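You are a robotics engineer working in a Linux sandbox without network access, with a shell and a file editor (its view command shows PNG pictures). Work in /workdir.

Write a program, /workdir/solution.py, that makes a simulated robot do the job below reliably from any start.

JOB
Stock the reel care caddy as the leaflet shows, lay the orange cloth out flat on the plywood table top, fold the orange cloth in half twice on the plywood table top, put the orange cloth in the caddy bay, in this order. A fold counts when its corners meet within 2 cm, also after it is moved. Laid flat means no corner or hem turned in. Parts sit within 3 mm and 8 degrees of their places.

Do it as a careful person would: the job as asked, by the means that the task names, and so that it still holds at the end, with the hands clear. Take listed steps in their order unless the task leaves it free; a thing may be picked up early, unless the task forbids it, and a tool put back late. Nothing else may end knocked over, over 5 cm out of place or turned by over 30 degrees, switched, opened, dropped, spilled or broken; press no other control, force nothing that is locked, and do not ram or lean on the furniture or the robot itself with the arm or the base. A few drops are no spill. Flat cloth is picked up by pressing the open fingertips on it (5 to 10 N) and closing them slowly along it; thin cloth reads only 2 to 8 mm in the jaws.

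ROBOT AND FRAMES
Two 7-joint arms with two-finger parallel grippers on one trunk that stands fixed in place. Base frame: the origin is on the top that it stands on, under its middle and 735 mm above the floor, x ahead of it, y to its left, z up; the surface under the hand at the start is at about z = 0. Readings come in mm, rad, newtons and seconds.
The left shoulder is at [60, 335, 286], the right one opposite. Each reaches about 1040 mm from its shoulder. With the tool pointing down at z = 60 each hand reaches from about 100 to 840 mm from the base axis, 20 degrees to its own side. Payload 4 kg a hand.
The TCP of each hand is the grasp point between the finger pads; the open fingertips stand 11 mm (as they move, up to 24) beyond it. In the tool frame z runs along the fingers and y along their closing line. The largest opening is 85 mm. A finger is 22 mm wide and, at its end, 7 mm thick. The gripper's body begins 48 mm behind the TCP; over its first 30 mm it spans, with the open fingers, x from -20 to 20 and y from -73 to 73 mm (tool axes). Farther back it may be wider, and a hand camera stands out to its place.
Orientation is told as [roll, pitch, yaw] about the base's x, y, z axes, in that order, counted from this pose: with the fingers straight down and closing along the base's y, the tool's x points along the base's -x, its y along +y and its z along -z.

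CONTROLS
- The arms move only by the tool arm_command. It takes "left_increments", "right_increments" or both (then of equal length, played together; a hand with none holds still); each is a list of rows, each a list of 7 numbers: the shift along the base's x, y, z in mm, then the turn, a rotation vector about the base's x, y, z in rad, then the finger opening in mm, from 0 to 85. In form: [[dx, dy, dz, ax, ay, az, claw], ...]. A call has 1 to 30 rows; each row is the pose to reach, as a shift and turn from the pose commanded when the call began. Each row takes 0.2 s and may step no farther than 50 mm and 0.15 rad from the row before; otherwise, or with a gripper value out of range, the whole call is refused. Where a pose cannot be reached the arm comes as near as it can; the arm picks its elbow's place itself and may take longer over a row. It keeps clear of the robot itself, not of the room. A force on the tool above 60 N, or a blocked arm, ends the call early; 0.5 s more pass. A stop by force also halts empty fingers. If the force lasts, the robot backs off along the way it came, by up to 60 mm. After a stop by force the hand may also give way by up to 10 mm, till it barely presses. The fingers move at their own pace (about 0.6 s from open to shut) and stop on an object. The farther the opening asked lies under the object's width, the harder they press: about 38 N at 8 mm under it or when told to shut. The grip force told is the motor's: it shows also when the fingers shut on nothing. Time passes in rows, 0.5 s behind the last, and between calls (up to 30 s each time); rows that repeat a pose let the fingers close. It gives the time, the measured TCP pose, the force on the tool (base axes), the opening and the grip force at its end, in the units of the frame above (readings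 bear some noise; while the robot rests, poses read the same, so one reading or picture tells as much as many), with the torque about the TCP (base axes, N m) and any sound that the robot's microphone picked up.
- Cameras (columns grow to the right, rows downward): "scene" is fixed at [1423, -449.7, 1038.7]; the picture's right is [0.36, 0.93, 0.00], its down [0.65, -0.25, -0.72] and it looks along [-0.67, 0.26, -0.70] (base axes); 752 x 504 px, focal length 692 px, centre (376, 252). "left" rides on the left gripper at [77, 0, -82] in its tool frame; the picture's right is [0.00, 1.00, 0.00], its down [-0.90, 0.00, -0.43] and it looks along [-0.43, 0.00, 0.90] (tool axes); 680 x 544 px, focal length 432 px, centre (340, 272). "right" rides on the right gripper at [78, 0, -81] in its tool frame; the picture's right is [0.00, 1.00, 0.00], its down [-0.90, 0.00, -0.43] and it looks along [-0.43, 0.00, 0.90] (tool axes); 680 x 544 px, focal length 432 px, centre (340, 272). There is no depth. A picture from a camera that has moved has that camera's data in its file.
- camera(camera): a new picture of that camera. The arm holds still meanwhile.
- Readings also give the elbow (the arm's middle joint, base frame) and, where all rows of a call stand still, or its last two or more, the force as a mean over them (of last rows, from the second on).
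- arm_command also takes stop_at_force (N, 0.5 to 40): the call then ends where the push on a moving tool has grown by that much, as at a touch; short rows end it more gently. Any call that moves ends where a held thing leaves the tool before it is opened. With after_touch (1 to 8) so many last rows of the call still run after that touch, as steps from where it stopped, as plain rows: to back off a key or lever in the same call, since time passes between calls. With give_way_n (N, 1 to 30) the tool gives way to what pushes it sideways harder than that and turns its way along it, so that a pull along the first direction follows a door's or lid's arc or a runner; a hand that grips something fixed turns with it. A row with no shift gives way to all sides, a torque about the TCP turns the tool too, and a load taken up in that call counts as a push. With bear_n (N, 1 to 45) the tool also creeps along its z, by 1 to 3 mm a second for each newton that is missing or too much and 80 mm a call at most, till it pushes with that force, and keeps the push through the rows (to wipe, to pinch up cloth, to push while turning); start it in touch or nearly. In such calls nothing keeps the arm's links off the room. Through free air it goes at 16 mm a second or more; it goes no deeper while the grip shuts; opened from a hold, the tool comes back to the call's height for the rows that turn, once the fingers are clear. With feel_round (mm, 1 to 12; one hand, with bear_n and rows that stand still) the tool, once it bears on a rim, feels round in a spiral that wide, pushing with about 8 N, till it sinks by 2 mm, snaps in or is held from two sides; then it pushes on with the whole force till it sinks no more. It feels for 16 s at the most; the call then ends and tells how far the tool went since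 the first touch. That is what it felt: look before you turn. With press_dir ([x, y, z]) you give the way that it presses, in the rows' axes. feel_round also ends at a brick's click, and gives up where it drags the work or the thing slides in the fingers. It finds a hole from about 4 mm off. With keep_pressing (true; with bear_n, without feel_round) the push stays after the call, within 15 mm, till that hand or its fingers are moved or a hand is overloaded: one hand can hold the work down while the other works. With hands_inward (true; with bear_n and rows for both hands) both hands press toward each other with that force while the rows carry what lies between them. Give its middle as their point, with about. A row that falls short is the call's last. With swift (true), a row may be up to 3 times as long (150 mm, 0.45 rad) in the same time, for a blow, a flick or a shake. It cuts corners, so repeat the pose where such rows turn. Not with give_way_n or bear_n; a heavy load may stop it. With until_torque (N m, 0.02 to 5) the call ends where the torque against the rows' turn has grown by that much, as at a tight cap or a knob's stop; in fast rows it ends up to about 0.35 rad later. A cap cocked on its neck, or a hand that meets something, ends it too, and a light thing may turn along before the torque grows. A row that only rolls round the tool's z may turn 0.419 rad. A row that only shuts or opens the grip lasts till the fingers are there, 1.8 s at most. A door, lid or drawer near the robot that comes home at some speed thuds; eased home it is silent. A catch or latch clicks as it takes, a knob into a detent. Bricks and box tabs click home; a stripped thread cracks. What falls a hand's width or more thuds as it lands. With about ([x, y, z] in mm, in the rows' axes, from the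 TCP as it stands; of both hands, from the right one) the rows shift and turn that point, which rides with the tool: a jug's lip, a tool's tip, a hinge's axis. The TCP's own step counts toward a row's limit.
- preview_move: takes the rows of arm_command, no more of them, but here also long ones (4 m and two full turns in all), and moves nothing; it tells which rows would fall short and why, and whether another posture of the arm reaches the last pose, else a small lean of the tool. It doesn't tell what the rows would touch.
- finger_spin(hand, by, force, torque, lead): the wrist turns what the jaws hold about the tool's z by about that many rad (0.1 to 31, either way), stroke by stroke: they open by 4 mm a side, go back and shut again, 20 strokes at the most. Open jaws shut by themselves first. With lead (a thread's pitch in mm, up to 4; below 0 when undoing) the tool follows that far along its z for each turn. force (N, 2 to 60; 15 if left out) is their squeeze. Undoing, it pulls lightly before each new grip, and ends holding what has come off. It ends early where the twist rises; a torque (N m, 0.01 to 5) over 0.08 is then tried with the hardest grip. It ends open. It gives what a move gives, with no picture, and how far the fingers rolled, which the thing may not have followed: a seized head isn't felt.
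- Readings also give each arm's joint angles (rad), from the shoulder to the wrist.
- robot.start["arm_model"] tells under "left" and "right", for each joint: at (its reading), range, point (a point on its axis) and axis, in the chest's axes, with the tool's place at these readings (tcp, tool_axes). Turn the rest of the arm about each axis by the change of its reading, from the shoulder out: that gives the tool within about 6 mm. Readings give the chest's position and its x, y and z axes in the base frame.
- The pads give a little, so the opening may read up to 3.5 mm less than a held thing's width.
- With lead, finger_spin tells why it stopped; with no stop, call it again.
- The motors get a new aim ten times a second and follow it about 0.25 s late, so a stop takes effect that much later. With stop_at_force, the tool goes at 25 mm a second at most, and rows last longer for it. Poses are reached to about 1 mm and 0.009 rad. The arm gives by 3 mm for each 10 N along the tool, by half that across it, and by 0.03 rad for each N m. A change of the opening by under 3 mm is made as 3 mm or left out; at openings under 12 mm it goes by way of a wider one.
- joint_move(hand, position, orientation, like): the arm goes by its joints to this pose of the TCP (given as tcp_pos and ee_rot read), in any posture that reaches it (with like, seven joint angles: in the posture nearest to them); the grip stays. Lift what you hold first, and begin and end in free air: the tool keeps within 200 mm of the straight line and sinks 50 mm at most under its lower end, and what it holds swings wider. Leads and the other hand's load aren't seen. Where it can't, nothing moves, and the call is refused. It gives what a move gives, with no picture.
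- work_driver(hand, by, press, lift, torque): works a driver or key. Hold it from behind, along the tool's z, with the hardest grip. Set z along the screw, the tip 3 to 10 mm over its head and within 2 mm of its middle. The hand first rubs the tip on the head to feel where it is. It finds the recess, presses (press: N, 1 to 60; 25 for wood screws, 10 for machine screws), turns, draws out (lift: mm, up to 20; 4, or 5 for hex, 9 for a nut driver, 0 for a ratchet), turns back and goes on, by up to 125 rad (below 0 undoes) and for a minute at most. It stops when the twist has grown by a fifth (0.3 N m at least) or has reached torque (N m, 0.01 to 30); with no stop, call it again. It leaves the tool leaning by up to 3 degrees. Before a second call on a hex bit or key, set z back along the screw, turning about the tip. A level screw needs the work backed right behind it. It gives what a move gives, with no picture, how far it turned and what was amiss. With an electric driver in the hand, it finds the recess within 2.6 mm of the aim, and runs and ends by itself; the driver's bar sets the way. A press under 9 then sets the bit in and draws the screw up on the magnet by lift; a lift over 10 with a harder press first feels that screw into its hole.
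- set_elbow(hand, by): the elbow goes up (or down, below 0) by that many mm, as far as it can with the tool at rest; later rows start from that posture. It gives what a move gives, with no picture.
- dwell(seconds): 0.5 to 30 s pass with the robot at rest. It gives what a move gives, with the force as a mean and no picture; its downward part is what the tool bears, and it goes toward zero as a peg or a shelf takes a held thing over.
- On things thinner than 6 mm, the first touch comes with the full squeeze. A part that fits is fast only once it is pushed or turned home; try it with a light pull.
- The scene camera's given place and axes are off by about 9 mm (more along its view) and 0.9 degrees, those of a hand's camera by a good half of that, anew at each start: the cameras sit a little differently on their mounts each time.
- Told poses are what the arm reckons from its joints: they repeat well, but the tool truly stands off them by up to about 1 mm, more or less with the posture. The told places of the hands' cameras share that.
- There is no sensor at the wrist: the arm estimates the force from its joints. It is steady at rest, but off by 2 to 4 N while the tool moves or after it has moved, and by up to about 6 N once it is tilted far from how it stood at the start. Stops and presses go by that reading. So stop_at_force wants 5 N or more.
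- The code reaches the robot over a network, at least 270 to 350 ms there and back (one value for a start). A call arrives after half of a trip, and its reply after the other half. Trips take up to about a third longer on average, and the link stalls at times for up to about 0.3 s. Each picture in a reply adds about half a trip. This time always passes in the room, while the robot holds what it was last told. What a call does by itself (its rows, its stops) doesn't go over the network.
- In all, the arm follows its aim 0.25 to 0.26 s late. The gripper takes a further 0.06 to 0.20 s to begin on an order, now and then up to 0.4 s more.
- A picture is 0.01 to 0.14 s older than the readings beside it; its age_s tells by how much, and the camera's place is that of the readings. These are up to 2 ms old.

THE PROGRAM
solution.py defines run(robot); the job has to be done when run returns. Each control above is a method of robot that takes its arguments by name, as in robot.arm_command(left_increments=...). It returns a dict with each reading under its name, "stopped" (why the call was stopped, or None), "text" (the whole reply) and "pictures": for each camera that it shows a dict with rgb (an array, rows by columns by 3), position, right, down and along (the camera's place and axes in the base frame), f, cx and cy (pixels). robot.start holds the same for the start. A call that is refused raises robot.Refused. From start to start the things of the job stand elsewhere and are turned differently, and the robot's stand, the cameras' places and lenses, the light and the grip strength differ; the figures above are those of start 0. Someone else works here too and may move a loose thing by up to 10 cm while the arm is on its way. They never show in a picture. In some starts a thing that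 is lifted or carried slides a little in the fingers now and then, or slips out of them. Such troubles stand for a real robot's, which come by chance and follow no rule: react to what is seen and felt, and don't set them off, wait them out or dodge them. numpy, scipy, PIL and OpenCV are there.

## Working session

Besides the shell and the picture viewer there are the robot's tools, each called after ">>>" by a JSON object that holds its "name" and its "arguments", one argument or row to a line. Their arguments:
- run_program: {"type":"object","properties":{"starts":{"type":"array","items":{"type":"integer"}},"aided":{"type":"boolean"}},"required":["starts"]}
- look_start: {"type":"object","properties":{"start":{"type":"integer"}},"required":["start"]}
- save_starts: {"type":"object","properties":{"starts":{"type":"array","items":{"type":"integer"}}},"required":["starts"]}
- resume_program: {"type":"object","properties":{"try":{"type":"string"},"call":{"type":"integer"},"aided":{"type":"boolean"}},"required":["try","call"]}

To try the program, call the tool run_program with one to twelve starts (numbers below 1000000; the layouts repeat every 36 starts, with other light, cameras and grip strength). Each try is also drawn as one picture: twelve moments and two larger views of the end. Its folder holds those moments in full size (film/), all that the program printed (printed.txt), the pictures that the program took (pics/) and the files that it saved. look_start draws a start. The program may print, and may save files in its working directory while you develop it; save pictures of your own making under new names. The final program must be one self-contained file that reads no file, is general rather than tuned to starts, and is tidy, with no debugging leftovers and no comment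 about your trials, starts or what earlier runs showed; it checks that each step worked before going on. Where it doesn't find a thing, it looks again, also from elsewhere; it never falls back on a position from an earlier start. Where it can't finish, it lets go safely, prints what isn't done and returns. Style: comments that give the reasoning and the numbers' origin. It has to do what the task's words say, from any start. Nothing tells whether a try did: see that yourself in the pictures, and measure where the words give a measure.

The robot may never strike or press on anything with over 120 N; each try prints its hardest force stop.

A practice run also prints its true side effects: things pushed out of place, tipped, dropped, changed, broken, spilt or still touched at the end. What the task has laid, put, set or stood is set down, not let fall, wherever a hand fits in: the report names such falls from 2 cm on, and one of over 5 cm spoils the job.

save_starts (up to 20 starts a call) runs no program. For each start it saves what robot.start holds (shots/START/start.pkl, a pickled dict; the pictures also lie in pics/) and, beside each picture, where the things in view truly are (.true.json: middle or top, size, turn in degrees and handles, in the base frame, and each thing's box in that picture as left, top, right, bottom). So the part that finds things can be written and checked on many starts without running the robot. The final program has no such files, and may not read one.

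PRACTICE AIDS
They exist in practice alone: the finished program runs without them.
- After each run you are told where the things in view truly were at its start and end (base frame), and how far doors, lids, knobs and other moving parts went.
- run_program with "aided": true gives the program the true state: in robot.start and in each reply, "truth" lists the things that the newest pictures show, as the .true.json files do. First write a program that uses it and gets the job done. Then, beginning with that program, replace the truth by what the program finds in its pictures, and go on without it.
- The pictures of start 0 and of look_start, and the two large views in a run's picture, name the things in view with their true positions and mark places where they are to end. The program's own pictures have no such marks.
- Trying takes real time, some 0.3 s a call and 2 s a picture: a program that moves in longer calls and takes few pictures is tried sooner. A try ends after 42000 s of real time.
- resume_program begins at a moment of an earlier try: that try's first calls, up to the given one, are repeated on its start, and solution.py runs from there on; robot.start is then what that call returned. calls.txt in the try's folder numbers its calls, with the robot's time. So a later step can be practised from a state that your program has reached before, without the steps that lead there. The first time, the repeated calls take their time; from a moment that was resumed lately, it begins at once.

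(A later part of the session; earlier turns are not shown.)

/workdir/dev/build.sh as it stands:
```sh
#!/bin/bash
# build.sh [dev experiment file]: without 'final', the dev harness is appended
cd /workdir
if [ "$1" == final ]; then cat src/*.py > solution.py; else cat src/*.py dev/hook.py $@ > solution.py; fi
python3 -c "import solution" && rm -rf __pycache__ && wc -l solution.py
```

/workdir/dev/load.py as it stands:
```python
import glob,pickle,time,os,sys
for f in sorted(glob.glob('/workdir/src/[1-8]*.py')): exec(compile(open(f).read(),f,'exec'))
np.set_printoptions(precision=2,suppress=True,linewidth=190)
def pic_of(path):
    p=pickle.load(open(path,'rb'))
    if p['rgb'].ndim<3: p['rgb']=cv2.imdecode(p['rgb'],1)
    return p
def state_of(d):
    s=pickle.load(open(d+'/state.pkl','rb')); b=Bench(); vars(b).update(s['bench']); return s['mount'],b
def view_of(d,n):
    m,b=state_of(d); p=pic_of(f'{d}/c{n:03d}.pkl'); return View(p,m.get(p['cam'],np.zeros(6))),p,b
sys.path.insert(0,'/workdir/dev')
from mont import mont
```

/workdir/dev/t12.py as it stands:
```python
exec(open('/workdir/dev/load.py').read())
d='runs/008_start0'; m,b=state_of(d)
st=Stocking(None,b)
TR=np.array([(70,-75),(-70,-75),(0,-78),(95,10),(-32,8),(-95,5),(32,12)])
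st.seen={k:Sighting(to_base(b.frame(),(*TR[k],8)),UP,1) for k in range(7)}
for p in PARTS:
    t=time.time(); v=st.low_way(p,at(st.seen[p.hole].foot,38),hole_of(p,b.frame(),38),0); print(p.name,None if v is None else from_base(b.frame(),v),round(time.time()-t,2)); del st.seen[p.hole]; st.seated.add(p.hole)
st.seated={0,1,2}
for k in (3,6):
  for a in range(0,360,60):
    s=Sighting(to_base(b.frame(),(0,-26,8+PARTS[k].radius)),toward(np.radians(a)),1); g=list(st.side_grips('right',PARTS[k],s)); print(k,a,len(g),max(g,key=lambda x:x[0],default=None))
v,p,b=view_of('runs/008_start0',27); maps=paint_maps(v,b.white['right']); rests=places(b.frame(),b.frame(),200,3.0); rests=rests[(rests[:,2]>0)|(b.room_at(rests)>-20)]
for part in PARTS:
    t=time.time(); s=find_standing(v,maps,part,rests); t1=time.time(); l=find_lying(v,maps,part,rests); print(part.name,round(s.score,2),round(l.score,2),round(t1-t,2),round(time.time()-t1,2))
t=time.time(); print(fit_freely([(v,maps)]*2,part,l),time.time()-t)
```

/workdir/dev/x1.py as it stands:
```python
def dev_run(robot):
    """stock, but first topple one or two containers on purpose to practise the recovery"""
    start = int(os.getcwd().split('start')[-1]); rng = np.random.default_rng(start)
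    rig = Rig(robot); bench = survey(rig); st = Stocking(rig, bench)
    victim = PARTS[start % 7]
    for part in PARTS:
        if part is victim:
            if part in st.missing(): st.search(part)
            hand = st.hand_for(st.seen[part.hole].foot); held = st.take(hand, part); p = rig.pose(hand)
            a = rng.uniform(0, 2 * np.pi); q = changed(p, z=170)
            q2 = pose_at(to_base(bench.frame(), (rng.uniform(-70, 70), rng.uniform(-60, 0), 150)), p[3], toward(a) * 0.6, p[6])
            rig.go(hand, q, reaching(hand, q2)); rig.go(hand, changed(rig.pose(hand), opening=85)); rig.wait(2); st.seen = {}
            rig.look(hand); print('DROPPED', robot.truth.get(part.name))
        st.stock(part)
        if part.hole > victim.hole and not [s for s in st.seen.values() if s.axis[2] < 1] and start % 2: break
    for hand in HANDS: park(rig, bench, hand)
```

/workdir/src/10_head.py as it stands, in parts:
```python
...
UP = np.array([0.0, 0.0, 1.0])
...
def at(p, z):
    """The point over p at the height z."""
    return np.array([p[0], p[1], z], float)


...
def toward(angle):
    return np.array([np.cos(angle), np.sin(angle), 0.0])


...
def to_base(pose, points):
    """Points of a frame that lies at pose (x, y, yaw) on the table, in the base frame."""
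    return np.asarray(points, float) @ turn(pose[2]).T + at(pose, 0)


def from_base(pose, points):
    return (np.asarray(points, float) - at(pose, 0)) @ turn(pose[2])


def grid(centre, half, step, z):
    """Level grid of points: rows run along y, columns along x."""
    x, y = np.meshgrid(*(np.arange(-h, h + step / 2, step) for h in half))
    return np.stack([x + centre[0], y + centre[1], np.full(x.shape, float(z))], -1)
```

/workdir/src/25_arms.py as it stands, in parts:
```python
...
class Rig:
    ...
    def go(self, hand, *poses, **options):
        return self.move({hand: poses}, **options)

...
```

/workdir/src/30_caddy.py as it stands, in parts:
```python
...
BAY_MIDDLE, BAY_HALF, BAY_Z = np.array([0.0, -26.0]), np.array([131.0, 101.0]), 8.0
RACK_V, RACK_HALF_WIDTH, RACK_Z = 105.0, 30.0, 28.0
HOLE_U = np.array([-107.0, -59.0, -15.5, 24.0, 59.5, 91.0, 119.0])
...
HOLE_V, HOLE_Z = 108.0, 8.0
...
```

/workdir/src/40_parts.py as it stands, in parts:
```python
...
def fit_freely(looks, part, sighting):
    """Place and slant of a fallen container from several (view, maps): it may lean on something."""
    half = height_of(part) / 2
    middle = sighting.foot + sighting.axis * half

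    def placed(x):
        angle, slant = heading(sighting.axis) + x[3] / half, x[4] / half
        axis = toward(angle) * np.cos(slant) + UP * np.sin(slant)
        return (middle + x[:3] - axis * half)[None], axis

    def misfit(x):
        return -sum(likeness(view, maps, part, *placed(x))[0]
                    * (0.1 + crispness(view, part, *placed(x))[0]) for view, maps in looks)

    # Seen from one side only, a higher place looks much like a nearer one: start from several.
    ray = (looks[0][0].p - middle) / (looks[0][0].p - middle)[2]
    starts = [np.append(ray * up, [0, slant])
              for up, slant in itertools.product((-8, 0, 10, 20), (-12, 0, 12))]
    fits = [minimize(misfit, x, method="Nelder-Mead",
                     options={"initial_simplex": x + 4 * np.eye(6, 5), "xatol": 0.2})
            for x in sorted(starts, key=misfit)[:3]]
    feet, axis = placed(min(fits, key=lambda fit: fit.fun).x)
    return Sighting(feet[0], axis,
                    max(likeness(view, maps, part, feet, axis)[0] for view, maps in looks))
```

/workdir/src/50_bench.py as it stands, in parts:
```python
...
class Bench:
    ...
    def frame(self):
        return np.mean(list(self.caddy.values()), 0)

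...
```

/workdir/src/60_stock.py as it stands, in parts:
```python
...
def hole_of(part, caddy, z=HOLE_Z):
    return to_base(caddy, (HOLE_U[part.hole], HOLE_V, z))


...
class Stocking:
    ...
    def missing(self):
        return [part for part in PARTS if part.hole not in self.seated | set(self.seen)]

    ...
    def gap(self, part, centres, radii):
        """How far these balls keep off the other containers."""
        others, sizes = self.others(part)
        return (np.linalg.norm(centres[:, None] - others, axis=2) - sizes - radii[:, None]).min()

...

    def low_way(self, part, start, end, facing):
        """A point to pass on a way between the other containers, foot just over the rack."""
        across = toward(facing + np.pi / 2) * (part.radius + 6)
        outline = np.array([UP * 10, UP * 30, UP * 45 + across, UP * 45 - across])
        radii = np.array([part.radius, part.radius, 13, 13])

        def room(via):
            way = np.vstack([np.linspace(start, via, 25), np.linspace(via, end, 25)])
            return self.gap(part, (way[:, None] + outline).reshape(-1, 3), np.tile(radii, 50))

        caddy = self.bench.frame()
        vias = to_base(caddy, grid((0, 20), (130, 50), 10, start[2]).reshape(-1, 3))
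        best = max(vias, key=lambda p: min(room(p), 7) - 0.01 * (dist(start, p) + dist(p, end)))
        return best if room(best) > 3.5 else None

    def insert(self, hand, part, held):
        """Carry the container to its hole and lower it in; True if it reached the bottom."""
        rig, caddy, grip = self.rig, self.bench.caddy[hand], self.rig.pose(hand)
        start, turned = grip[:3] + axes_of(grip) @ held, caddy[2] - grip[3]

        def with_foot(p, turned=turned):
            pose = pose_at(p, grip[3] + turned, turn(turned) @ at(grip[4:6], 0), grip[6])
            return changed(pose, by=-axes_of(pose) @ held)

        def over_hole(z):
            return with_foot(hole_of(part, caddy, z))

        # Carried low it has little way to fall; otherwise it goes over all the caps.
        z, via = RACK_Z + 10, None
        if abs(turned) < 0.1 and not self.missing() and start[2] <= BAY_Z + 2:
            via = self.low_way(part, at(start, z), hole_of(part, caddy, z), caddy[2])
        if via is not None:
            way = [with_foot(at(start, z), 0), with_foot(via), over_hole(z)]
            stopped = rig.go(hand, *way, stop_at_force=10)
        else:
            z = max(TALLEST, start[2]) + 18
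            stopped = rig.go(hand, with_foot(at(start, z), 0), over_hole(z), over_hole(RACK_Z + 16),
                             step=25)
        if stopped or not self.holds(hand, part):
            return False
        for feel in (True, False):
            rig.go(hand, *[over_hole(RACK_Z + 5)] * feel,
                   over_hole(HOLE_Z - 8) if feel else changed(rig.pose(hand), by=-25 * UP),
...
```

```bash
cd /workdir; python3 - <<'E'
import re
s=open('src/60_stock.py').read()
a=s.index('    def low_way'); b=s.index('    def insert')
s=s[:a]+'''    def low_way(self, part, start):
        """A way for the foot, just over the rack, between the others to its hole; or None."""
        caddy = self.bench.frame()
        across = toward(caddy[2] + np.pi / 2) * (part.radius + 4)
        outline = np.array([UP * 10, UP * 30, UP * 45 + across, UP * 45 - across])
        radii = np.array([part.radius, part.radius, 13, 13])

        def room(way):
            points = np.concatenate([np.linspace(a, b, 16) for a, b in zip(way, way[1:])])
            return self.gap(part, (points[:, None] + outline).reshape(-1, 3), np.tile(radii, 48))

        # Over to a lane that runs along the rack, down that lane, and square into the hole.
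        end = HOLE_U[part.hole]
        ways = [np.vstack([start, to_base(caddy, [[u, v, z], [end, v, z], [end, HOLE_V, z]])])
                for u, v, z in grid((0, 20), (130, 70), 10, start[2]).reshape(-1, 3)]
        best = max(ways, key=lambda way: min(room(way), 8) - 0.01 * sum(map(dist, way, way[1:])))
        return best if room(best) > 3 else None

'''+s[b:]
s=s.replace('''        z, via = RACK_Z + 10, None
        if abs(turned) < 0.1 and not self.missing() and start[2] <= BAY_Z + 2:
            via = self.low_way(part, at(start, z), hole_of(part, caddy, z), caddy[2])
        if via is not None:
            way = [with_foot(at(start, z), 0), with_foot(via), over_hole(z)]
            stopped = rig.go(hand, *way, stop_at_force=10)
''','''        way = None
        if abs(turned) < 0.1 and not self.missing() and start[2] <= BAY_Z + 2:
            way = self.low_way(part, at(start, RACK_Z + 10))
        if way is not None:
            stopped = rig.go(hand, *map(with_foot, way), stop_at_force=10)
''')
open('src/60_stock.py','w').write(s)
s=open('src/40_parts.py').read()
s=s.replace('''    fits = [minimize(misfit, x, method="Nelder-Mead",
''','''    bounds = [(-30, 30)] * 4 + [(-0.8 * half, 0.8 * half)]
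    fits = [minimize(misfit, x, method="Nelder-Mead", bounds=bounds,
''').replace("for x in sorted(starts, key=misfit)[:3]]","for x in sorted(np.clip(starts, -25, 25), key=misfit)[:3]]")
open('src/40_parts.py','w').write(s)
s=open('dev/t12.py').read()
s=s.replace("st.low_way(p,at(st.seen[p.hole].foot,38),hole_of(p,b.frame(),38),0)","st.low_way(p,at(st.seen[p.hole].foot,38))").replace("from_base(b.frame(),v),","from_base(b.frame(),v)[:,:2].round().tolist(),")
s=s[:s.index('st.seated={0,1,2}')]+s[s.index("v,p,b=view_of"):]
open('dev/t12.py','w').write(s)
E
python3 dev/t12.py && dev/build.sh dev/x1.py
```

```text
grease jar None 0.23
polish jar [[-70.0, -75.0], [-60.0, 80.0], [-59.0, 80.0], [-59.0, 108.0]] 0.23
cleaner bottle [[0.0, -78.0], [0.0, 90.0], [-15.0, 90.0], [-16.0, 108.0]] 0.23
reel oil bottle [[95.0, 10.0], [30.0, 90.0], [24.0, 90.0], [24.0, 108.0]] 0.24
swab tube [[-32.0, 8.0], [20.0, 60.0], [60.0, 60.0], [59.0, 108.0]] 0.23
wax stick [[-95.0, 5.0], [40.0, 60.0], [91.0, 60.0], [91.0, 108.0]] 0.24
graphite tube [[32.0, 12.0], [120.0, 80.0], [119.0, 80.0], [119.0, 108.0]] 0.24
grease jar 0.16 0.08 0.01 0.03
polish jar 0.67 0.31 0.06 1.9
cleaner bottle 0.56 0.24 0.01 0.09
reel oil bottle 0.17 0.18 0.01 0.11
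swab tube 0.48 0.11 0.01 0.05
wax stick 0.49 0.3 0.02 0.58
graphite tube 0.19 0.06 0.01 0.06
Sighting(foot=array([458.58,  14.57,  46.77]), axis=array([ 0.65, -0.25, -0.72]), score=np.float64(0.07993980497121811)) 1.3602197170257568
1232 solution.py
```

>>> {"name": "run_program", "arguments": {
  "starts": [0,1,2,3,4,5,6,7,15,24,31,33],
  "aided": true
}}

```text
start 0: the program ran to its end; ended at 604 s after 227 calls; force stops 0; side effects: none; picture: runs/009_start0/film.png
truly, at the start (base frame, mm): grease jar middle [515.0, -77.0, 32.0], turned 42.0 degrees; polish jar middle [375.0, -77.0, 36.0], turned -42.0 degrees; cleaner bottle middle [445.0, -80.0, 52.0], turned 0.0 degrees; reel oil bottle middle [540.0, 8.0, 49.0], turned 57.0 degrees; swab tube middle [413.0, 6.0, 49.0], turned -19.0 degrees; wax stick middle [350.0, 3.0, 40.0], turned -57.0 degrees; graphite tube middle [477.0, 10.0, 46.0], turned 19.0 degrees; orange cloth middle [895.0, 69.0, 21.0], its own corners [[830.0, -16.0, 7.0], [904.0, 41.0, 1.0], [997.0, -5.0, 10.0], [840.0, 196.0, 1.0]], 29% lying open; plywood table top top [445.0, -2.0, 0.0], turned 0.0 degrees; caddy bay top [445.0, -28.0, 8.0], turned 0.0 degrees; caddy leaflet middle [418.0, 261.0, 133.0], turned 0.0 degrees; reel care caddy middle [445.0, -2.0, 14.0], turned 0.0 degrees
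truly, at the end (base frame, mm): grease jar middle [430.0, -37.0, 27.0], turned -53.0 degrees; polish jar middle [374.0, -77.0, 36.0], turned -42.0 degrees; cleaner bottle middle [503.0, -99.0, 23.0], turned 73.0 degrees; reel oil bottle middle [540.0, 8.0, 49.0], turned 57.0 degrees; swab tube middle [413.0, 6.0, 49.0], turned -21.0 degrees; wax stick middle [350.0, 3.0, 40.0], turned -57.0 degrees; graphite tube middle [477.0, 10.0, 46.0], turned 19.0 degrees; orange cloth middle [895.0, 69.0, 21.0], its own corners [[830.0, -16.0, 7.0], [904.0, 41.0, 1.0], [997.0, -5.0, 10.0], [840.0, 196.0, 1.0]], 29% lying open; plywood table top top [445.0, -2.0, 0.0], turned 0.0 degrees; caddy bay top [445.0, -28.0, 8.0], turned 0.0 degrees; reel care caddy middle [445.0, -2.0, 14.0], turned 0.0 degrees; caddy leaflet middle [418.0, 261.0, 133.0], turned 0.0 degrees
OXY)
         ~~~~~~~~~~~~~~~~~~~~~~~~~~~~~~~~~~~~~~~~~~~~~^^^^^^^
  File "solution.py", line 1230, in dev_run
    st.stock(part)
    ~~~~~~~~^^^^^^
  File "solution.py", line 1153, in stock
    raise Trouble(f"the {part.name} isn't in its hole")
<run_path>.Trouble: the grease jar isn't in its hole

start 1: the program ran to its end; ended at 228 s after 89 calls; force stops 0; side effects: none; picture: runs/009_start1/film.png
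truly, at the start (base frame, mm): grease jar middle [310.0, -206.0, 32.0], turned -3.0 degrees; polish jar middle [211.0, -107.0, 36.0], turned -87.0 degrees; cleaner bottle middle [258.0, -159.0, 52.0], turned -45.0 degrees; reel oil bottle middle [388.0, -164.0, 49.0], turned 12.0 degrees; swab tube middle [296.0, -76.0, 49.0], turned -64.0 degrees; wax stick middle [250.0, -33.0, 40.0], turned -102.0 degrees; graphite tube middle [344.0, -118.0, 46.0], turned -26.0 degrees; orange cloth middle [638.0, -416.0, 19.0], its own corners [[525.0, -418.0, 3.0], [619.0, -446.0, 1.0], [632.0, -518.0, 20.0], [703.0, -278.0, 1.0]], 30% lying open; plywood table top top [313.0, -104.0, 0.0], turned -45.0 degrees; caddy bay top [295.0, -122.0, 8.0], turned -45.0 degrees; caddy leaflet middle [479.0, 113.0, 133.0], turned -42.0 degrees; reel care caddy middle [313.0, -104.0, 14.0], turned -45.0 degrees
truly, at the end (base frame, mm): grease jar middle [314.0, 49.0, 32.0], turned -3.0 degrees; polish jar middle [347.0, 14.0, 36.0], turned -68.0 degrees; cleaner bottle middle [379.0, -16.0, 52.0], turned -45.0 degrees; reel oil bottle middle [388.0, -164.0, 49.0], turned 12.0 degrees; swab tube middle [296.0, -76.0, 49.0], turned -64.0 degrees; wax stick middle [250.0, -33.0, 40.0], turned -102.0 degrees; graphite tube middle [344.0, -118.0, 46.0], turned -26.0 degrees; orange cloth middle [638.0, -416.0, 19.0], its own corners [[525.0, -418.0, 3.0], [619.0, -446.0, 1.0], [632.0, -518.0, 20.0], [703.0, -278.0, 1.0]], 30% lying open; plywood table top top [313.0, -104.0, 0.0], turned -45.0 degrees; caddy bay top [295.0, -122.0, 8.0], turned -45.0 degrees

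start 2: the program ran to its end; ended at 180 s after 78 calls; force stops 0; side effects: kit cleaner is still touched; picture: runs/009_start2/film.png
truly, at the start (base frame, mm): grease jar middle [515.0, -77.0, 32.0], turned 42.0 degrees; polish jar middle [375.0, -77.0, 36.0], turned -42.0 degrees; cleaner bottle middle [445.0, -80.0, 52.0], turned 0.0 degrees; reel oil bottle middle [540.0, 8.0, 49.0], turned 57.0 degrees; swab tube middle [413.0, 6.0, 49.0], turned -19.0 degrees; wax stick middle [350.0, 3.0, 40.0], turned -57.0 degrees; graphite tube middle [477.0, 10.0, 46.0], turned 19.0 degrees; orange cloth middle [860.0, -2.0, 21.0], its own corners [[811.0, -85.0, 17.0], [878.0, -20.0, 1.0], [944.0, -46.0, 1.0], [778.0, 64.0, 1.0]], 25% lying open; plywood table top top [445.0, -2.0, 0.0], turned 0.0 degrees; caddy bay top [445.0, -28.0, 8.0], turned 0.0 degrees; caddy leaflet middle [477.0, 276.0, 133.0], turned 0.0 degrees; reel care caddy middle [445.0, -2.0, 14.0], turned 0.0 degrees
truly, at the end (base frame, mm): grease jar middle [337.0, 107.0, 32.0], turned 42.0 degrees; polish jar middle [386.0, 106.0, 36.0], turned -42.0 degrees; cleaner bottle middle [421.0, 26.0, 22.0], turned -175.0 degrees; reel oil bottle middle [540.0, 8.0, 49.0], turned 57.0 degrees; swab tube middle [359.0, 20.0, 18.0], turned -132.0 degrees; wax stick middle [350.0, 3.0, 40.0], turned -57.0 degrees; graphite tube middle [477.0, 10.0, 46.0], turned 19.0 degrees; orange cloth middle [860.0, -2.0, 21.0], its own corners [[811.0, -85.0, 17.0], [878.0, -20.0, 1.0], [944.0, -46.0, 1.0], [778.0, 64.0, 1.0]], 25% lying open; plywood table top top [445.0, -2.0, 0.0], turned 0.0 degrees; caddy bay top [445.0, -28.0, 8.0], turned 0.0 degrees; reel care caddy middle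 [445.0, -2.0, 14.0], turned 0.0 degrees; caddy leaflet middle [477.0, 276.0, 133.0], turned 0.0 degrees
 order=1, mode="nearest")
    raise RuntimeError('input and output rank must be > 0')
RuntimeError: input and output rank must be > 0

start 3: the program ran to its end; ended at 215 s after 82 calls; force stops 0; side effects: kit cleaner is still touched; picture: runs/009_start3/film.png
truly, at the start (base frame, mm): grease jar middle [515.0, -77.0, 32.0], turned 42.0 degrees; polish jar middle [375.0, -77.0, 36.0], turned -42.0 degrees; cleaner bottle middle [445.0, -80.0, 52.0], turned 0.0 degrees; reel oil bottle middle [540.0, 8.0, 49.0], turned 57.0 degrees; swab tube middle [413.0, 6.0, 49.0], turned -19.0 degrees; wax stick middle [350.0, 3.0, 40.0], turned -57.0 degrees; graphite tube middle [477.0, 10.0, 46.0], turned 19.0 degrees; orange cloth middle [885.0, 43.0, 22.0], its own corners [[837.0, -48.0, 8.0], [886.0, 22.0, 1.0], [945.0, 14.0, 1.0], [793.0, 123.0, 1.0]], 24% lying open; plywood table top top [445.0, -2.0, 0.0], turned 0.0 degrees; caddy bay top [445.0, -28.0, 8.0], turned 0.0 degrees; caddy leaflet middle [464.0, 256.0, 133.0], turned 0.0 degrees; reel care caddy middle [445.0, -2.0, 14.0], turned 0.0 degrees
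truly, at the end (base frame, mm): grease jar middle [328.0, 107.0, 32.0], turned 42.0 degrees; cleaner bottle middle [478.0, -82.0, 22.0], turned 88.0 degrees; reel oil bottle middle [531.0, 10.0, 49.0], turned 57.0 degrees; swab tube middle [404.0, 7.0, 49.0], turned -19.0 degrees; wax stick middle [341.0, 4.0, 40.0], turned -57.0 degrees; graphite tube middle [468.0, 12.0, 46.0], turned 20.0 degrees; orange cloth middle [885.0, 43.0, 22.0], its own corners [[837.0, -48.0, 8.0], [886.0, 22.0, 1.0], [945.0, 14.0, 1.0], [793.0, 123.0, 1.0]], 24% lying open; plywood table top top [445.0, -2.0, 0.0], turned 0.0 degrees; caddy bay top [436.0, -27.0, 8.0], turned 0.0 degrees; reel care caddy middle [436.0, -1.0, 14.0], turned 0.0 degrees; caddy leaflet middle [464.0, 256.0, 133.0], turned 0.0 degrees
 order=1, mode="nearest")
    raise RuntimeError('input and output rank must be > 0')
RuntimeError: input and output rank must be > 0

start 4: the program ran to its end; ended at 255 s after 104 calls; force stops 0; side effects: kit swab is still touched; picture: runs/009_start4/film.png
truly, at the start (base frame, mm): grease jar middle [515.0, -77.0, 32.0], turned 42.0 degrees; polish jar middle [375.0, -77.0, 36.0], turned -42.0 degrees; cleaner bottle middle [445.0, -80.0, 52.0], turned 0.0 degrees; reel oil bottle middle [540.0, 8.0, 49.0], turned 57.0 degrees; swab tube middle [413.0, 6.0, 49.0], turned -19.0 degrees; wax stick middle [350.0, 3.0, 40.0], turned -57.0 degrees; graphite tube middle [477.0, 10.0, 46.0], turned 19.0 degrees; orange cloth middle [906.0, 44.0, 20.0], its own corners [[852.0, -45.0, 8.0], [923.0, 16.0, 1.0], [984.0, -21.0, 1.0], [855.0, 149.0, 1.0]], 24% lying open; plywood table top top [445.0, -2.0, 0.0], turned 0.0 degrees; caddy bay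 top [445.0, -28.0, 8.0], turned 0.0 degrees; caddy leaflet middle [485.0, 263.0, 133.0], turned -4.0 degrees; reel care caddy middle [445.0, -2.0, 14.0], turned 0.0 degrees
truly, at the end (base frame, mm): grease jar middle [337.0, 106.0, 32.0], turned 42.0 degrees; polish jar middle [385.0, 106.0, 36.0], turned -42.0 degrees; cleaner bottle middle [429.0, 106.0, 52.0], turned 0.0 degrees; reel oil bottle middle [469.0, 105.0, 49.0], turned 57.0 degrees; swab tube middle [430.0, -1.0, 18.0], turned 72.0 degrees; wax stick middle [350.0, 3.0, 40.0], turned -57.0 degrees; graphite tube middle [477.0, 10.0, 46.0], turned 19.0 degrees; orange cloth middle [906.0, 44.0, 20.0], its own corners [[852.0, -45.0, 8.0], [923.0, 16.0, 1.0], [984.0, -21.0, 1.0], [855.0, 149.0, 1.0]], 24% lying open; plywood table top top [445.0, -2.0, 0.0], turned 0.0 degrees; caddy bay top [445.0, -28.0, 8.0], turned 0.0 degrees; reel care caddy middle [445.0, -2.0, 14.0], turned 0.0 degrees; caddy leaflet middle [485.0, 263.0, 133.0], turned -4.0 degrees
 order=1, mode="nearest")
    raise RuntimeError('input and output rank must be > 0')
RuntimeError: input and output rank must be > 0

start 5: the program ran to its end; ended at 394 s after 165 calls; force stops 0; side effects: none; picture: runs/009_start5/film.png
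truly, at the start (base frame, mm): grease jar middle [465.0, -77.0, 32.0], turned 42.0 degrees; polish jar middle [325.0, -77.0, 36.0], turned -42.0 degrees; cleaner bottle middle [395.0, -80.0, 52.0], turned 0.0 degrees; reel oil bottle middle [490.0, 8.0, 49.0], turned 57.0 degrees; swab tube middle [363.0, 6.0, 49.0], turned -19.0 degrees; wax stick middle [300.0, 3.0, 40.0], turned -57.0 degrees; graphite tube middle [427.0, 10.0, 46.0], turned 19.0 degrees; orange cloth middle [814.0, 4.0, 20.0], its own corners [[729.0, -65.0, 2.0], [802.0, -36.0, 1.0], [938.0, -69.0, 25.0], [774.0, 142.0, 1.0]], 33% lying open; plywood table top top [395.0, -2.0, 0.0], turned 0.0 degrees; caddy bay top [395.0, -28.0, 8.0], turned 0.0 degrees; caddy leaflet middle [419.0, 267.0, 133.0], turned 3.0 degrees; reel care caddy middle [395.0, -2.0, 14.0], turned 0.0 degrees
truly, at the end (base frame, mm): grease jar middle [288.0, 106.0, 32.0], turned 42.0 degrees; polish jar middle [336.0, 107.0, 36.0], turned -39.0 degrees; cleaner bottle middle [379.0, 107.0, 52.0], turned 0.0 degrees; reel oil bottle middle [420.0, 107.0, 49.0], turned 57.0 degrees; swab tube middle [455.0, 107.0, 49.0], turned -19.0 degrees; wax stick middle [434.0, -84.0, 17.0], turned -14.0 degrees; graphite tube middle [427.0, 10.0, 46.0], turned 19.0 degrees; orange cloth middle [814.0, 4.0, 20.0], its own corners [[729.0, -65.0, 2.0], [802.0, -36.0, 1.0], [938.0, -69.0, 25.0], [774.0, 142.0, 1.0]], 33% lying open; plywood table top top [395.0, -2.0, 0.0], turned 0.0 degrees; caddy bay top [395.0, -28.0, 8.0], turned 0.0 degrees; reel care caddy middle [395.0, -2.0, 14.0], turned 0.0 degrees; caddy leaflet middle [419.0, 267.0, 133.0], turned 3.0 degrees
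ROXY)
         ~~~~~~~~~~~~~~~~~~~~~~~~~~~~~~~~~~~~~~~~~~~~~^^^^^^^
  File "solution.py", line 1230, in dev_run
    st.stock(part)
    ~~~~~~~~^^^^^^
  File "solution.py", line 1153, in stock
    raise Trouble(f"the {part.name} isn't in its hole")
<run_path>.Trouble: the wax stick isn't in its hole

start 6: the program ran to its end; ended at 309 s after 128 calls; force stops 0; side effects: kit graphite is still touched; picture: runs/009_start6/film.png
truly, at the start (base frame, mm): grease jar middle [515.0, -77.0, 32.0], turned 42.0 degrees; polish jar middle [375.0, -77.0, 36.0], turned -42.0 degrees; cleaner bottle middle [445.0, -80.0, 52.0], turned 0.0 degrees; reel oil bottle middle [540.0, 8.0, 49.0], turned 57.0 degrees; swab tube middle [413.0, 6.0, 49.0], turned -19.0 degrees; wax stick middle [350.0, 3.0, 40.0], turned -57.0 degrees; graphite tube middle [477.0, 10.0, 46.0], turned 19.0 degrees; orange cloth middle [926.0, 34.0, 25.0], its own corners [[885.0, -52.0, 20.0], [950.0, -12.0, 3.0], [981.0, -16.0, 15.0], [807.0, 85.0, 1.0]], 24% lying open; plywood table top top [445.0, -2.0, 0.0], turned 0.0 degrees; caddy bay top [445.0, -28.0, 8.0], turned 0.0 degrees; caddy leaflet middle [471.0, 262.0, 133.0], turned -5.0 degrees; reel care caddy middle [445.0, -2.0, 14.0], turned 0.0 degrees
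truly, at the end (base frame, mm): grease jar middle [338.0, 105.0, 32.0], turned 42.0 degrees; polish jar middle [386.0, 105.0, 36.0], turned -42.0 degrees; cleaner bottle middle [429.0, 105.0, 52.0], turned -1.0 degrees; reel oil bottle middle [469.0, 105.0, 49.0], turned 57.0 degrees; swab tube middle [505.0, 105.0, 49.0], turned -19.0 degrees; wax stick middle [536.0, 105.0, 40.0], turned -57.0 degrees; graphite tube middle [440.0, -38.0, 15.0], turned 103.0 degrees; orange cloth middle [926.0, 34.0, 25.0], its own corners [[885.0, -52.0, 20.0], [950.0, -12.0, 3.0], [981.0, -16.0, 15.0], [807.0, 85.0, 1.0]], 24% lying open; plywood table top top [445.0, -2.0, 0.0], turned 0.0 degrees; caddy bay top [445.0, -28.0, 8.0], turned 0.0 degrees; reel care caddy middle [445.0, -2.0, 14.0], turned 0.0 degrees; caddy leaflet middle [471.0, 262.0, 133.0], turned -5.0 degrees
 order=1, mode="nearest")
    raise RuntimeError('input and output rank must be > 0')
RuntimeError: input and output rank must be > 0

start 7: the program ran to its end; ended at 184 s after 83 calls; force stops 0; side effects: none; picture: runs/009_start7/film.png
truly, at the start (base frame, mm): grease jar middle [515.0, -77.0, 32.0], turned 42.0 degrees; polish jar middle [375.0, -77.0, 36.0], turned -42.0 degrees; cleaner bottle middle [445.0, -80.0, 52.0], turned 0.0 degrees; reel oil bottle middle [540.0, 8.0, 49.0], turned 57.0 degrees; swab tube middle [413.0, 6.0, 49.0], turned -19.0 degrees; wax stick middle [350.0, 3.0, 40.0], turned -57.0 degrees; graphite tube middle [477.0, 10.0, 46.0], turned 19.0 degrees; orange cloth middle [891.0, -31.0, 21.0], its own corners [[849.0, -123.0, 8.0], [891.0, -68.0, 1.0], [979.0, -51.0, 28.0], [795.0, 62.0, 1.0]], 30% lying open; plywood table top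 top [445.0, -2.0, 0.0], turned 0.0 degrees; caddy bay top [445.0, -28.0, 8.0], turned 0.0 degrees; caddy leaflet middle [413.0, 271.0, 133.0], turned -2.0 degrees; reel care caddy middle [445.0, -2.0, 14.0], turned 0.0 degrees
truly, at the end (base frame, mm): grease jar middle [338.0, 106.0, 32.0], turned 103.0 degrees; polish jar middle [386.0, 107.0, 36.0], turned -41.0 degrees; cleaner bottle middle [445.0, -80.0, 52.0], turned 0.0 degrees; reel oil bottle middle [540.0, 8.0, 49.0], turned 57.0 degrees; swab tube middle [413.0, 6.0, 49.0], turned -19.0 degrees; wax stick middle [350.0, 3.0, 40.0], turned -57.0 degrees; graphite tube middle [477.0, 10.0, 46.0], turned 19.0 degrees; orange cloth middle [891.0, -31.0, 21.0], its own corners [[849.0, -123.0, 8.0], [891.0, -68.0, 1.0], [979.0, -51.0, 28.0], [795.0, 62.0, 1.0]], 30% lying open; plywood table top top [445.0, -2.0, 0.0], turned 0.0 degrees; caddy bay top [445.0, -28.0, 8.0], turned 0.0 degrees; caddy leaflet middle [413.0, 271.0, 133.0], turned -2.0 degrees

start 15: the program ran to its end; ended at 217 s after 92 calls; force stops 0; side effects: none; picture: runs/009_start15/film.png
truly, at the start (base frame, mm): grease jar middle [310.0, -206.0, 32.0], turned -3.0 degrees; polish jar middle [211.0, -107.0, 36.0], turned -87.0 degrees; cleaner bottle middle [258.0, -159.0, 52.0], turned -45.0 degrees; reel oil bottle middle [388.0, -164.0, 49.0], turned 12.0 degrees; swab tube middle [296.0, -76.0, 49.0], turned -64.0 degrees; wax stick middle [250.0, -33.0, 40.0], turned -102.0 degrees; graphite tube middle [344.0, -118.0, 46.0], turned -26.0 degrees; orange cloth middle [617.0, -402.0, 21.0], its own corners [[527.0, -444.0, 5.0], [609.0, -433.0, 1.0], [697.0, -499.0, 40.0], [618.0, -274.0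, 1.0]], 30% lying open; plywood table top top [313.0, -104.0, 0.0], turned -45.0 degrees; caddy bay top [295.0, -122.0, 8.0], turned -45.0 degrees; caddy leaflet middle [472.0, 108.0, 133.0], turned -42.0 degrees; reel care caddy middle [313.0, -104.0, 14.0], turned -45.0 degrees
truly, at the end (base frame, mm): grease jar middle [313.0, 49.0, 32.0], turned -3.0 degrees; polish jar middle [348.0, 15.0, 36.0], turned -142.0 degrees; cleaner bottle middle [377.0, -16.0, 52.0], turned -45.0 degrees; reel oil bottle middle [388.0, -164.0, 49.0], turned 12.0 degrees; swab tube middle [296.0, -76.0, 49.0], turned -64.0 degrees; wax stick middle [250.0, -33.0, 40.0], turned -102.0 degrees; graphite tube middle [344.0, -118.0, 46.0], turned -26.0 degrees; orange cloth middle [617.0, -402.0, 21.0], its own corners [[527.0, -444.0, 5.0], [609.0, -433.0, 1.0], [697.0, -499.0, 40.0], [618.0, -274.0, 1.0]], 30% lying open; plywood table top top [313.0, -104.0, 0.0], turned -45.0 degrees; caddy bay top [295.0, -122.0, 8.0], turned -45.0 degrees

start 24: the program ran to its end; ended at 226 s after 94 calls; force stops 0; side effects: kit oil is still touched; picture: runs/009_start24/film.png
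truly, at the start (base frame, mm): grease jar middle [465.0, -77.0, 32.0], turned 42.0 degrees; polish jar middle [325.0, -77.0, 36.0], turned -42.0 degrees; cleaner bottle middle [395.0, -80.0, 52.0], turned 0.0 degrees; reel oil bottle middle [490.0, 8.0, 49.0], turned 57.0 degrees; swab tube middle [363.0, 6.0, 49.0], turned -19.0 degrees; wax stick middle [300.0, 3.0, 40.0], turned -57.0 degrees; graphite tube middle [427.0, 10.0, 46.0], turned 19.0 degrees; orange cloth middle [845.0, 69.0, 23.0], its own corners [[796.0, -14.0, 8.0], [857.0, 46.0, 1.0], [923.0, 28.0, 1.0], [770.0, 147.0, 1.0]], 23% lying open; plywood table top top [395.0, -2.0, 0.0], turned 0.0 degrees; caddy bay top [395.0, -28.0, 8.0], turned 0.0 degrees; caddy leaflet middle [401.0, 266.0, 133.0], turned 0.0 degrees; reel care caddy middle [395.0, -2.0, 14.0], turned 0.0 degrees
truly, at the end (base frame, mm): grease jar middle [288.0, 105.0, 32.0], turned 42.0 degrees; polish jar middle [336.0, 106.0, 36.0], turned -42.0 degrees; cleaner bottle middle [380.0, 106.0, 52.0], turned 0.0 degrees; reel oil bottle middle [417.0, -39.0, 21.0], turned 62.0 degrees; swab tube middle [302.0, 26.0, 18.0], turned -132.0 degrees; wax stick middle [299.0, 2.0, 40.0], turned -57.0 degrees; graphite tube middle [427.0, 10.0, 46.0], turned 19.0 degrees; orange cloth middle [845.0, 69.0, 23.0], its own corners [[796.0, -14.0, 8.0], [857.0, 46.0, 1.0], [923.0, 28.0, 1.0], [770.0, 147.0, 1.0]], 23% lying open; plywood table top top [395.0, -2.0, 0.0], turned 0.0 degrees; reel care caddy middle [395.0, -2.0, 14.0], turned 0.0 degrees; caddy leaflet middle [401.0, 266.0, 133.0], turned 0.0 degrees
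 order=1, mode="nearest")
    raise RuntimeError('input and output rank must be > 0')
RuntimeError: input and output rank must be > 0

start 31: the program ran to its end; ended at 272 s after 103 calls; force stops 0; side effects: kit oil is still touched; picture: runs/009_start31/film.png
truly, at the start (base frame, mm): grease jar middle [274.0, -312.0, 32.0], turned -3.0 degrees; polish jar middle [175.0, -214.0, 36.0], turned -87.0 degrees; cleaner bottle middle [223.0, -265.0, 52.0], turned -45.0 degrees; reel oil bottle middle [352.0, -270.0, 49.0], turned 12.0 degrees; swab tube middle [261.0, -182.0, 49.0], turned -64.0 degrees; wax stick middle [214.0, -139.0, 40.0], turned -102.0 degrees; graphite tube middle [309.0, -224.0, 46.0], turned -26.0 degrees; orange cloth middle [617.0, -481.0, 22.0], its own corners [[520.0, -480.0, 7.0], [599.0, -493.0, 1.0], [615.0, -552.0, 10.0], [647.0, -352.0, 1.0]], 26% lying open; plywood table top top [278.0, -210.0, 0.0], turned -45.0 degrees; caddy bay top [260.0, -228.0, 8.0], turned -45.0 degrees; caddy leaflet middle [469.0, -18.0, 133.0], turned -40.0 degrees; reel care caddy middle [278.0, -210.0, 14.0], turned -45.0 degrees
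truly, at the end (base frame, mm): grease jar middle [279.0, -57.0, 32.0], turned -3.0 degrees; polish jar middle [313.0, -92.0, 36.0], turned -87.0 degrees; cleaner bottle middle [342.0, -122.0, 52.0], turned -45.0 degrees; reel oil bottle middle [200.0, -160.0, 20.0], turned 54.0 degrees; swab tube middle [261.0, -182.0, 49.0], turned -64.0 degrees; wax stick middle [197.0, -118.0, 23.0], turned 145.0 degrees; graphite tube middle [309.0, -224.0, 46.0], turned -26.0 degrees; orange cloth middle [617.0, -481.0, 22.0], its own corners [[520.0, -480.0, 7.0], [599.0, -493.0, 1.0], [615.0, -552.0, 10.0], [647.0, -352.0, 1.0]], 26% lying open; plywood table top top [278.0, -210.0, 0.0], turned -45.0 degrees; caddy bay top [259.0, -228.0, 8.0], turned -45.0 degrees; reel care caddy middle [278.0, -210.0, 14.0], turned -45.0 degrees; caddy leaflet middle [469.0, -17.0, 133.0], turned -41.0 degrees
 order=1, mode="nearest")
    raise RuntimeError('input and output rank must be > 0')
RuntimeError: input and output rank must be > 0

start 33: the program ran to its end; ended at 281 s after 114 calls; force stops 0; side effects: kit wax is still touched; picture: runs/009_start33/film.png
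truly, at the start (base frame, mm): grease jar middle [274.0, -312.0, 32.0], turned -3.0 degrees; polish jar middle [175.0, -214.0, 36.0], turned -87.0 degrees; cleaner bottle middle [223.0, -265.0, 52.0], turned -45.0 degrees; reel oil bottle middle [352.0, -270.0, 49.0], turned 12.0 degrees; swab tube middle [261.0, -182.0, 49.0], turned -64.0 degrees; wax stick middle [214.0, -139.0, 40.0], turned -102.0 degrees; graphite tube middle [309.0, -224.0, 46.0], turned -26.0 degrees; orange cloth middle [649.0, -482.0, 20.0], its own corners [[540.0, -499.0, 15.0], [634.0, -507.0, 1.0], [687.0, -574.0, 44.0], [696.0, -367.0, 1.0]], 31% lying open; plywood table top top [278.0, -210.0, 0.0], turned -45.0 degrees; caddy leaflet middle [479.0, -28.0, 133.0], turned -45.0 degrees; reel care caddy middle [278.0, -210.0, 14.0], turned -45.0 degrees
truly, at the end (base frame, mm): grease jar middle [278.0, -57.0, 32.0], turned -3.0 degrees; polish jar middle [312.0, -91.0, 36.0], turned -87.0 degrees; cleaner bottle middle [343.0, -121.0, 52.0], turned -45.0 degrees; reel oil bottle middle [371.0, -151.0, 49.0], turned 12.0 degrees; swab tube middle [396.0, -175.0, 49.0], turned -64.0 degrees; wax stick middle [267.0, -257.0, 16.0], turned 29.0 degrees; graphite tube middle [309.0, -224.0, 46.0], turned -26.0 degrees; orange cloth middle [649.0, -482.0, 20.0], its own corners [[540.0, -499.0, 15.0], [634.0, -507.0, 1.0], [687.0, -574.0, 44.0], [696.0, -367.0, 1.0]], 31% lying open; caddy bay top [260.0, -228.0, 8.0], turned -45.0 degrees; reel care caddy middle [278.0, -210.0, 14.0], turned -45.0 degrees; caddy leaflet middle [479.0, -28.0, 133.0], turned -45.0 degrees
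 order=1, mode="nearest")
    raise RuntimeError('input and output rank must be > 0')
RuntimeError: input and output rank must be > 0
```

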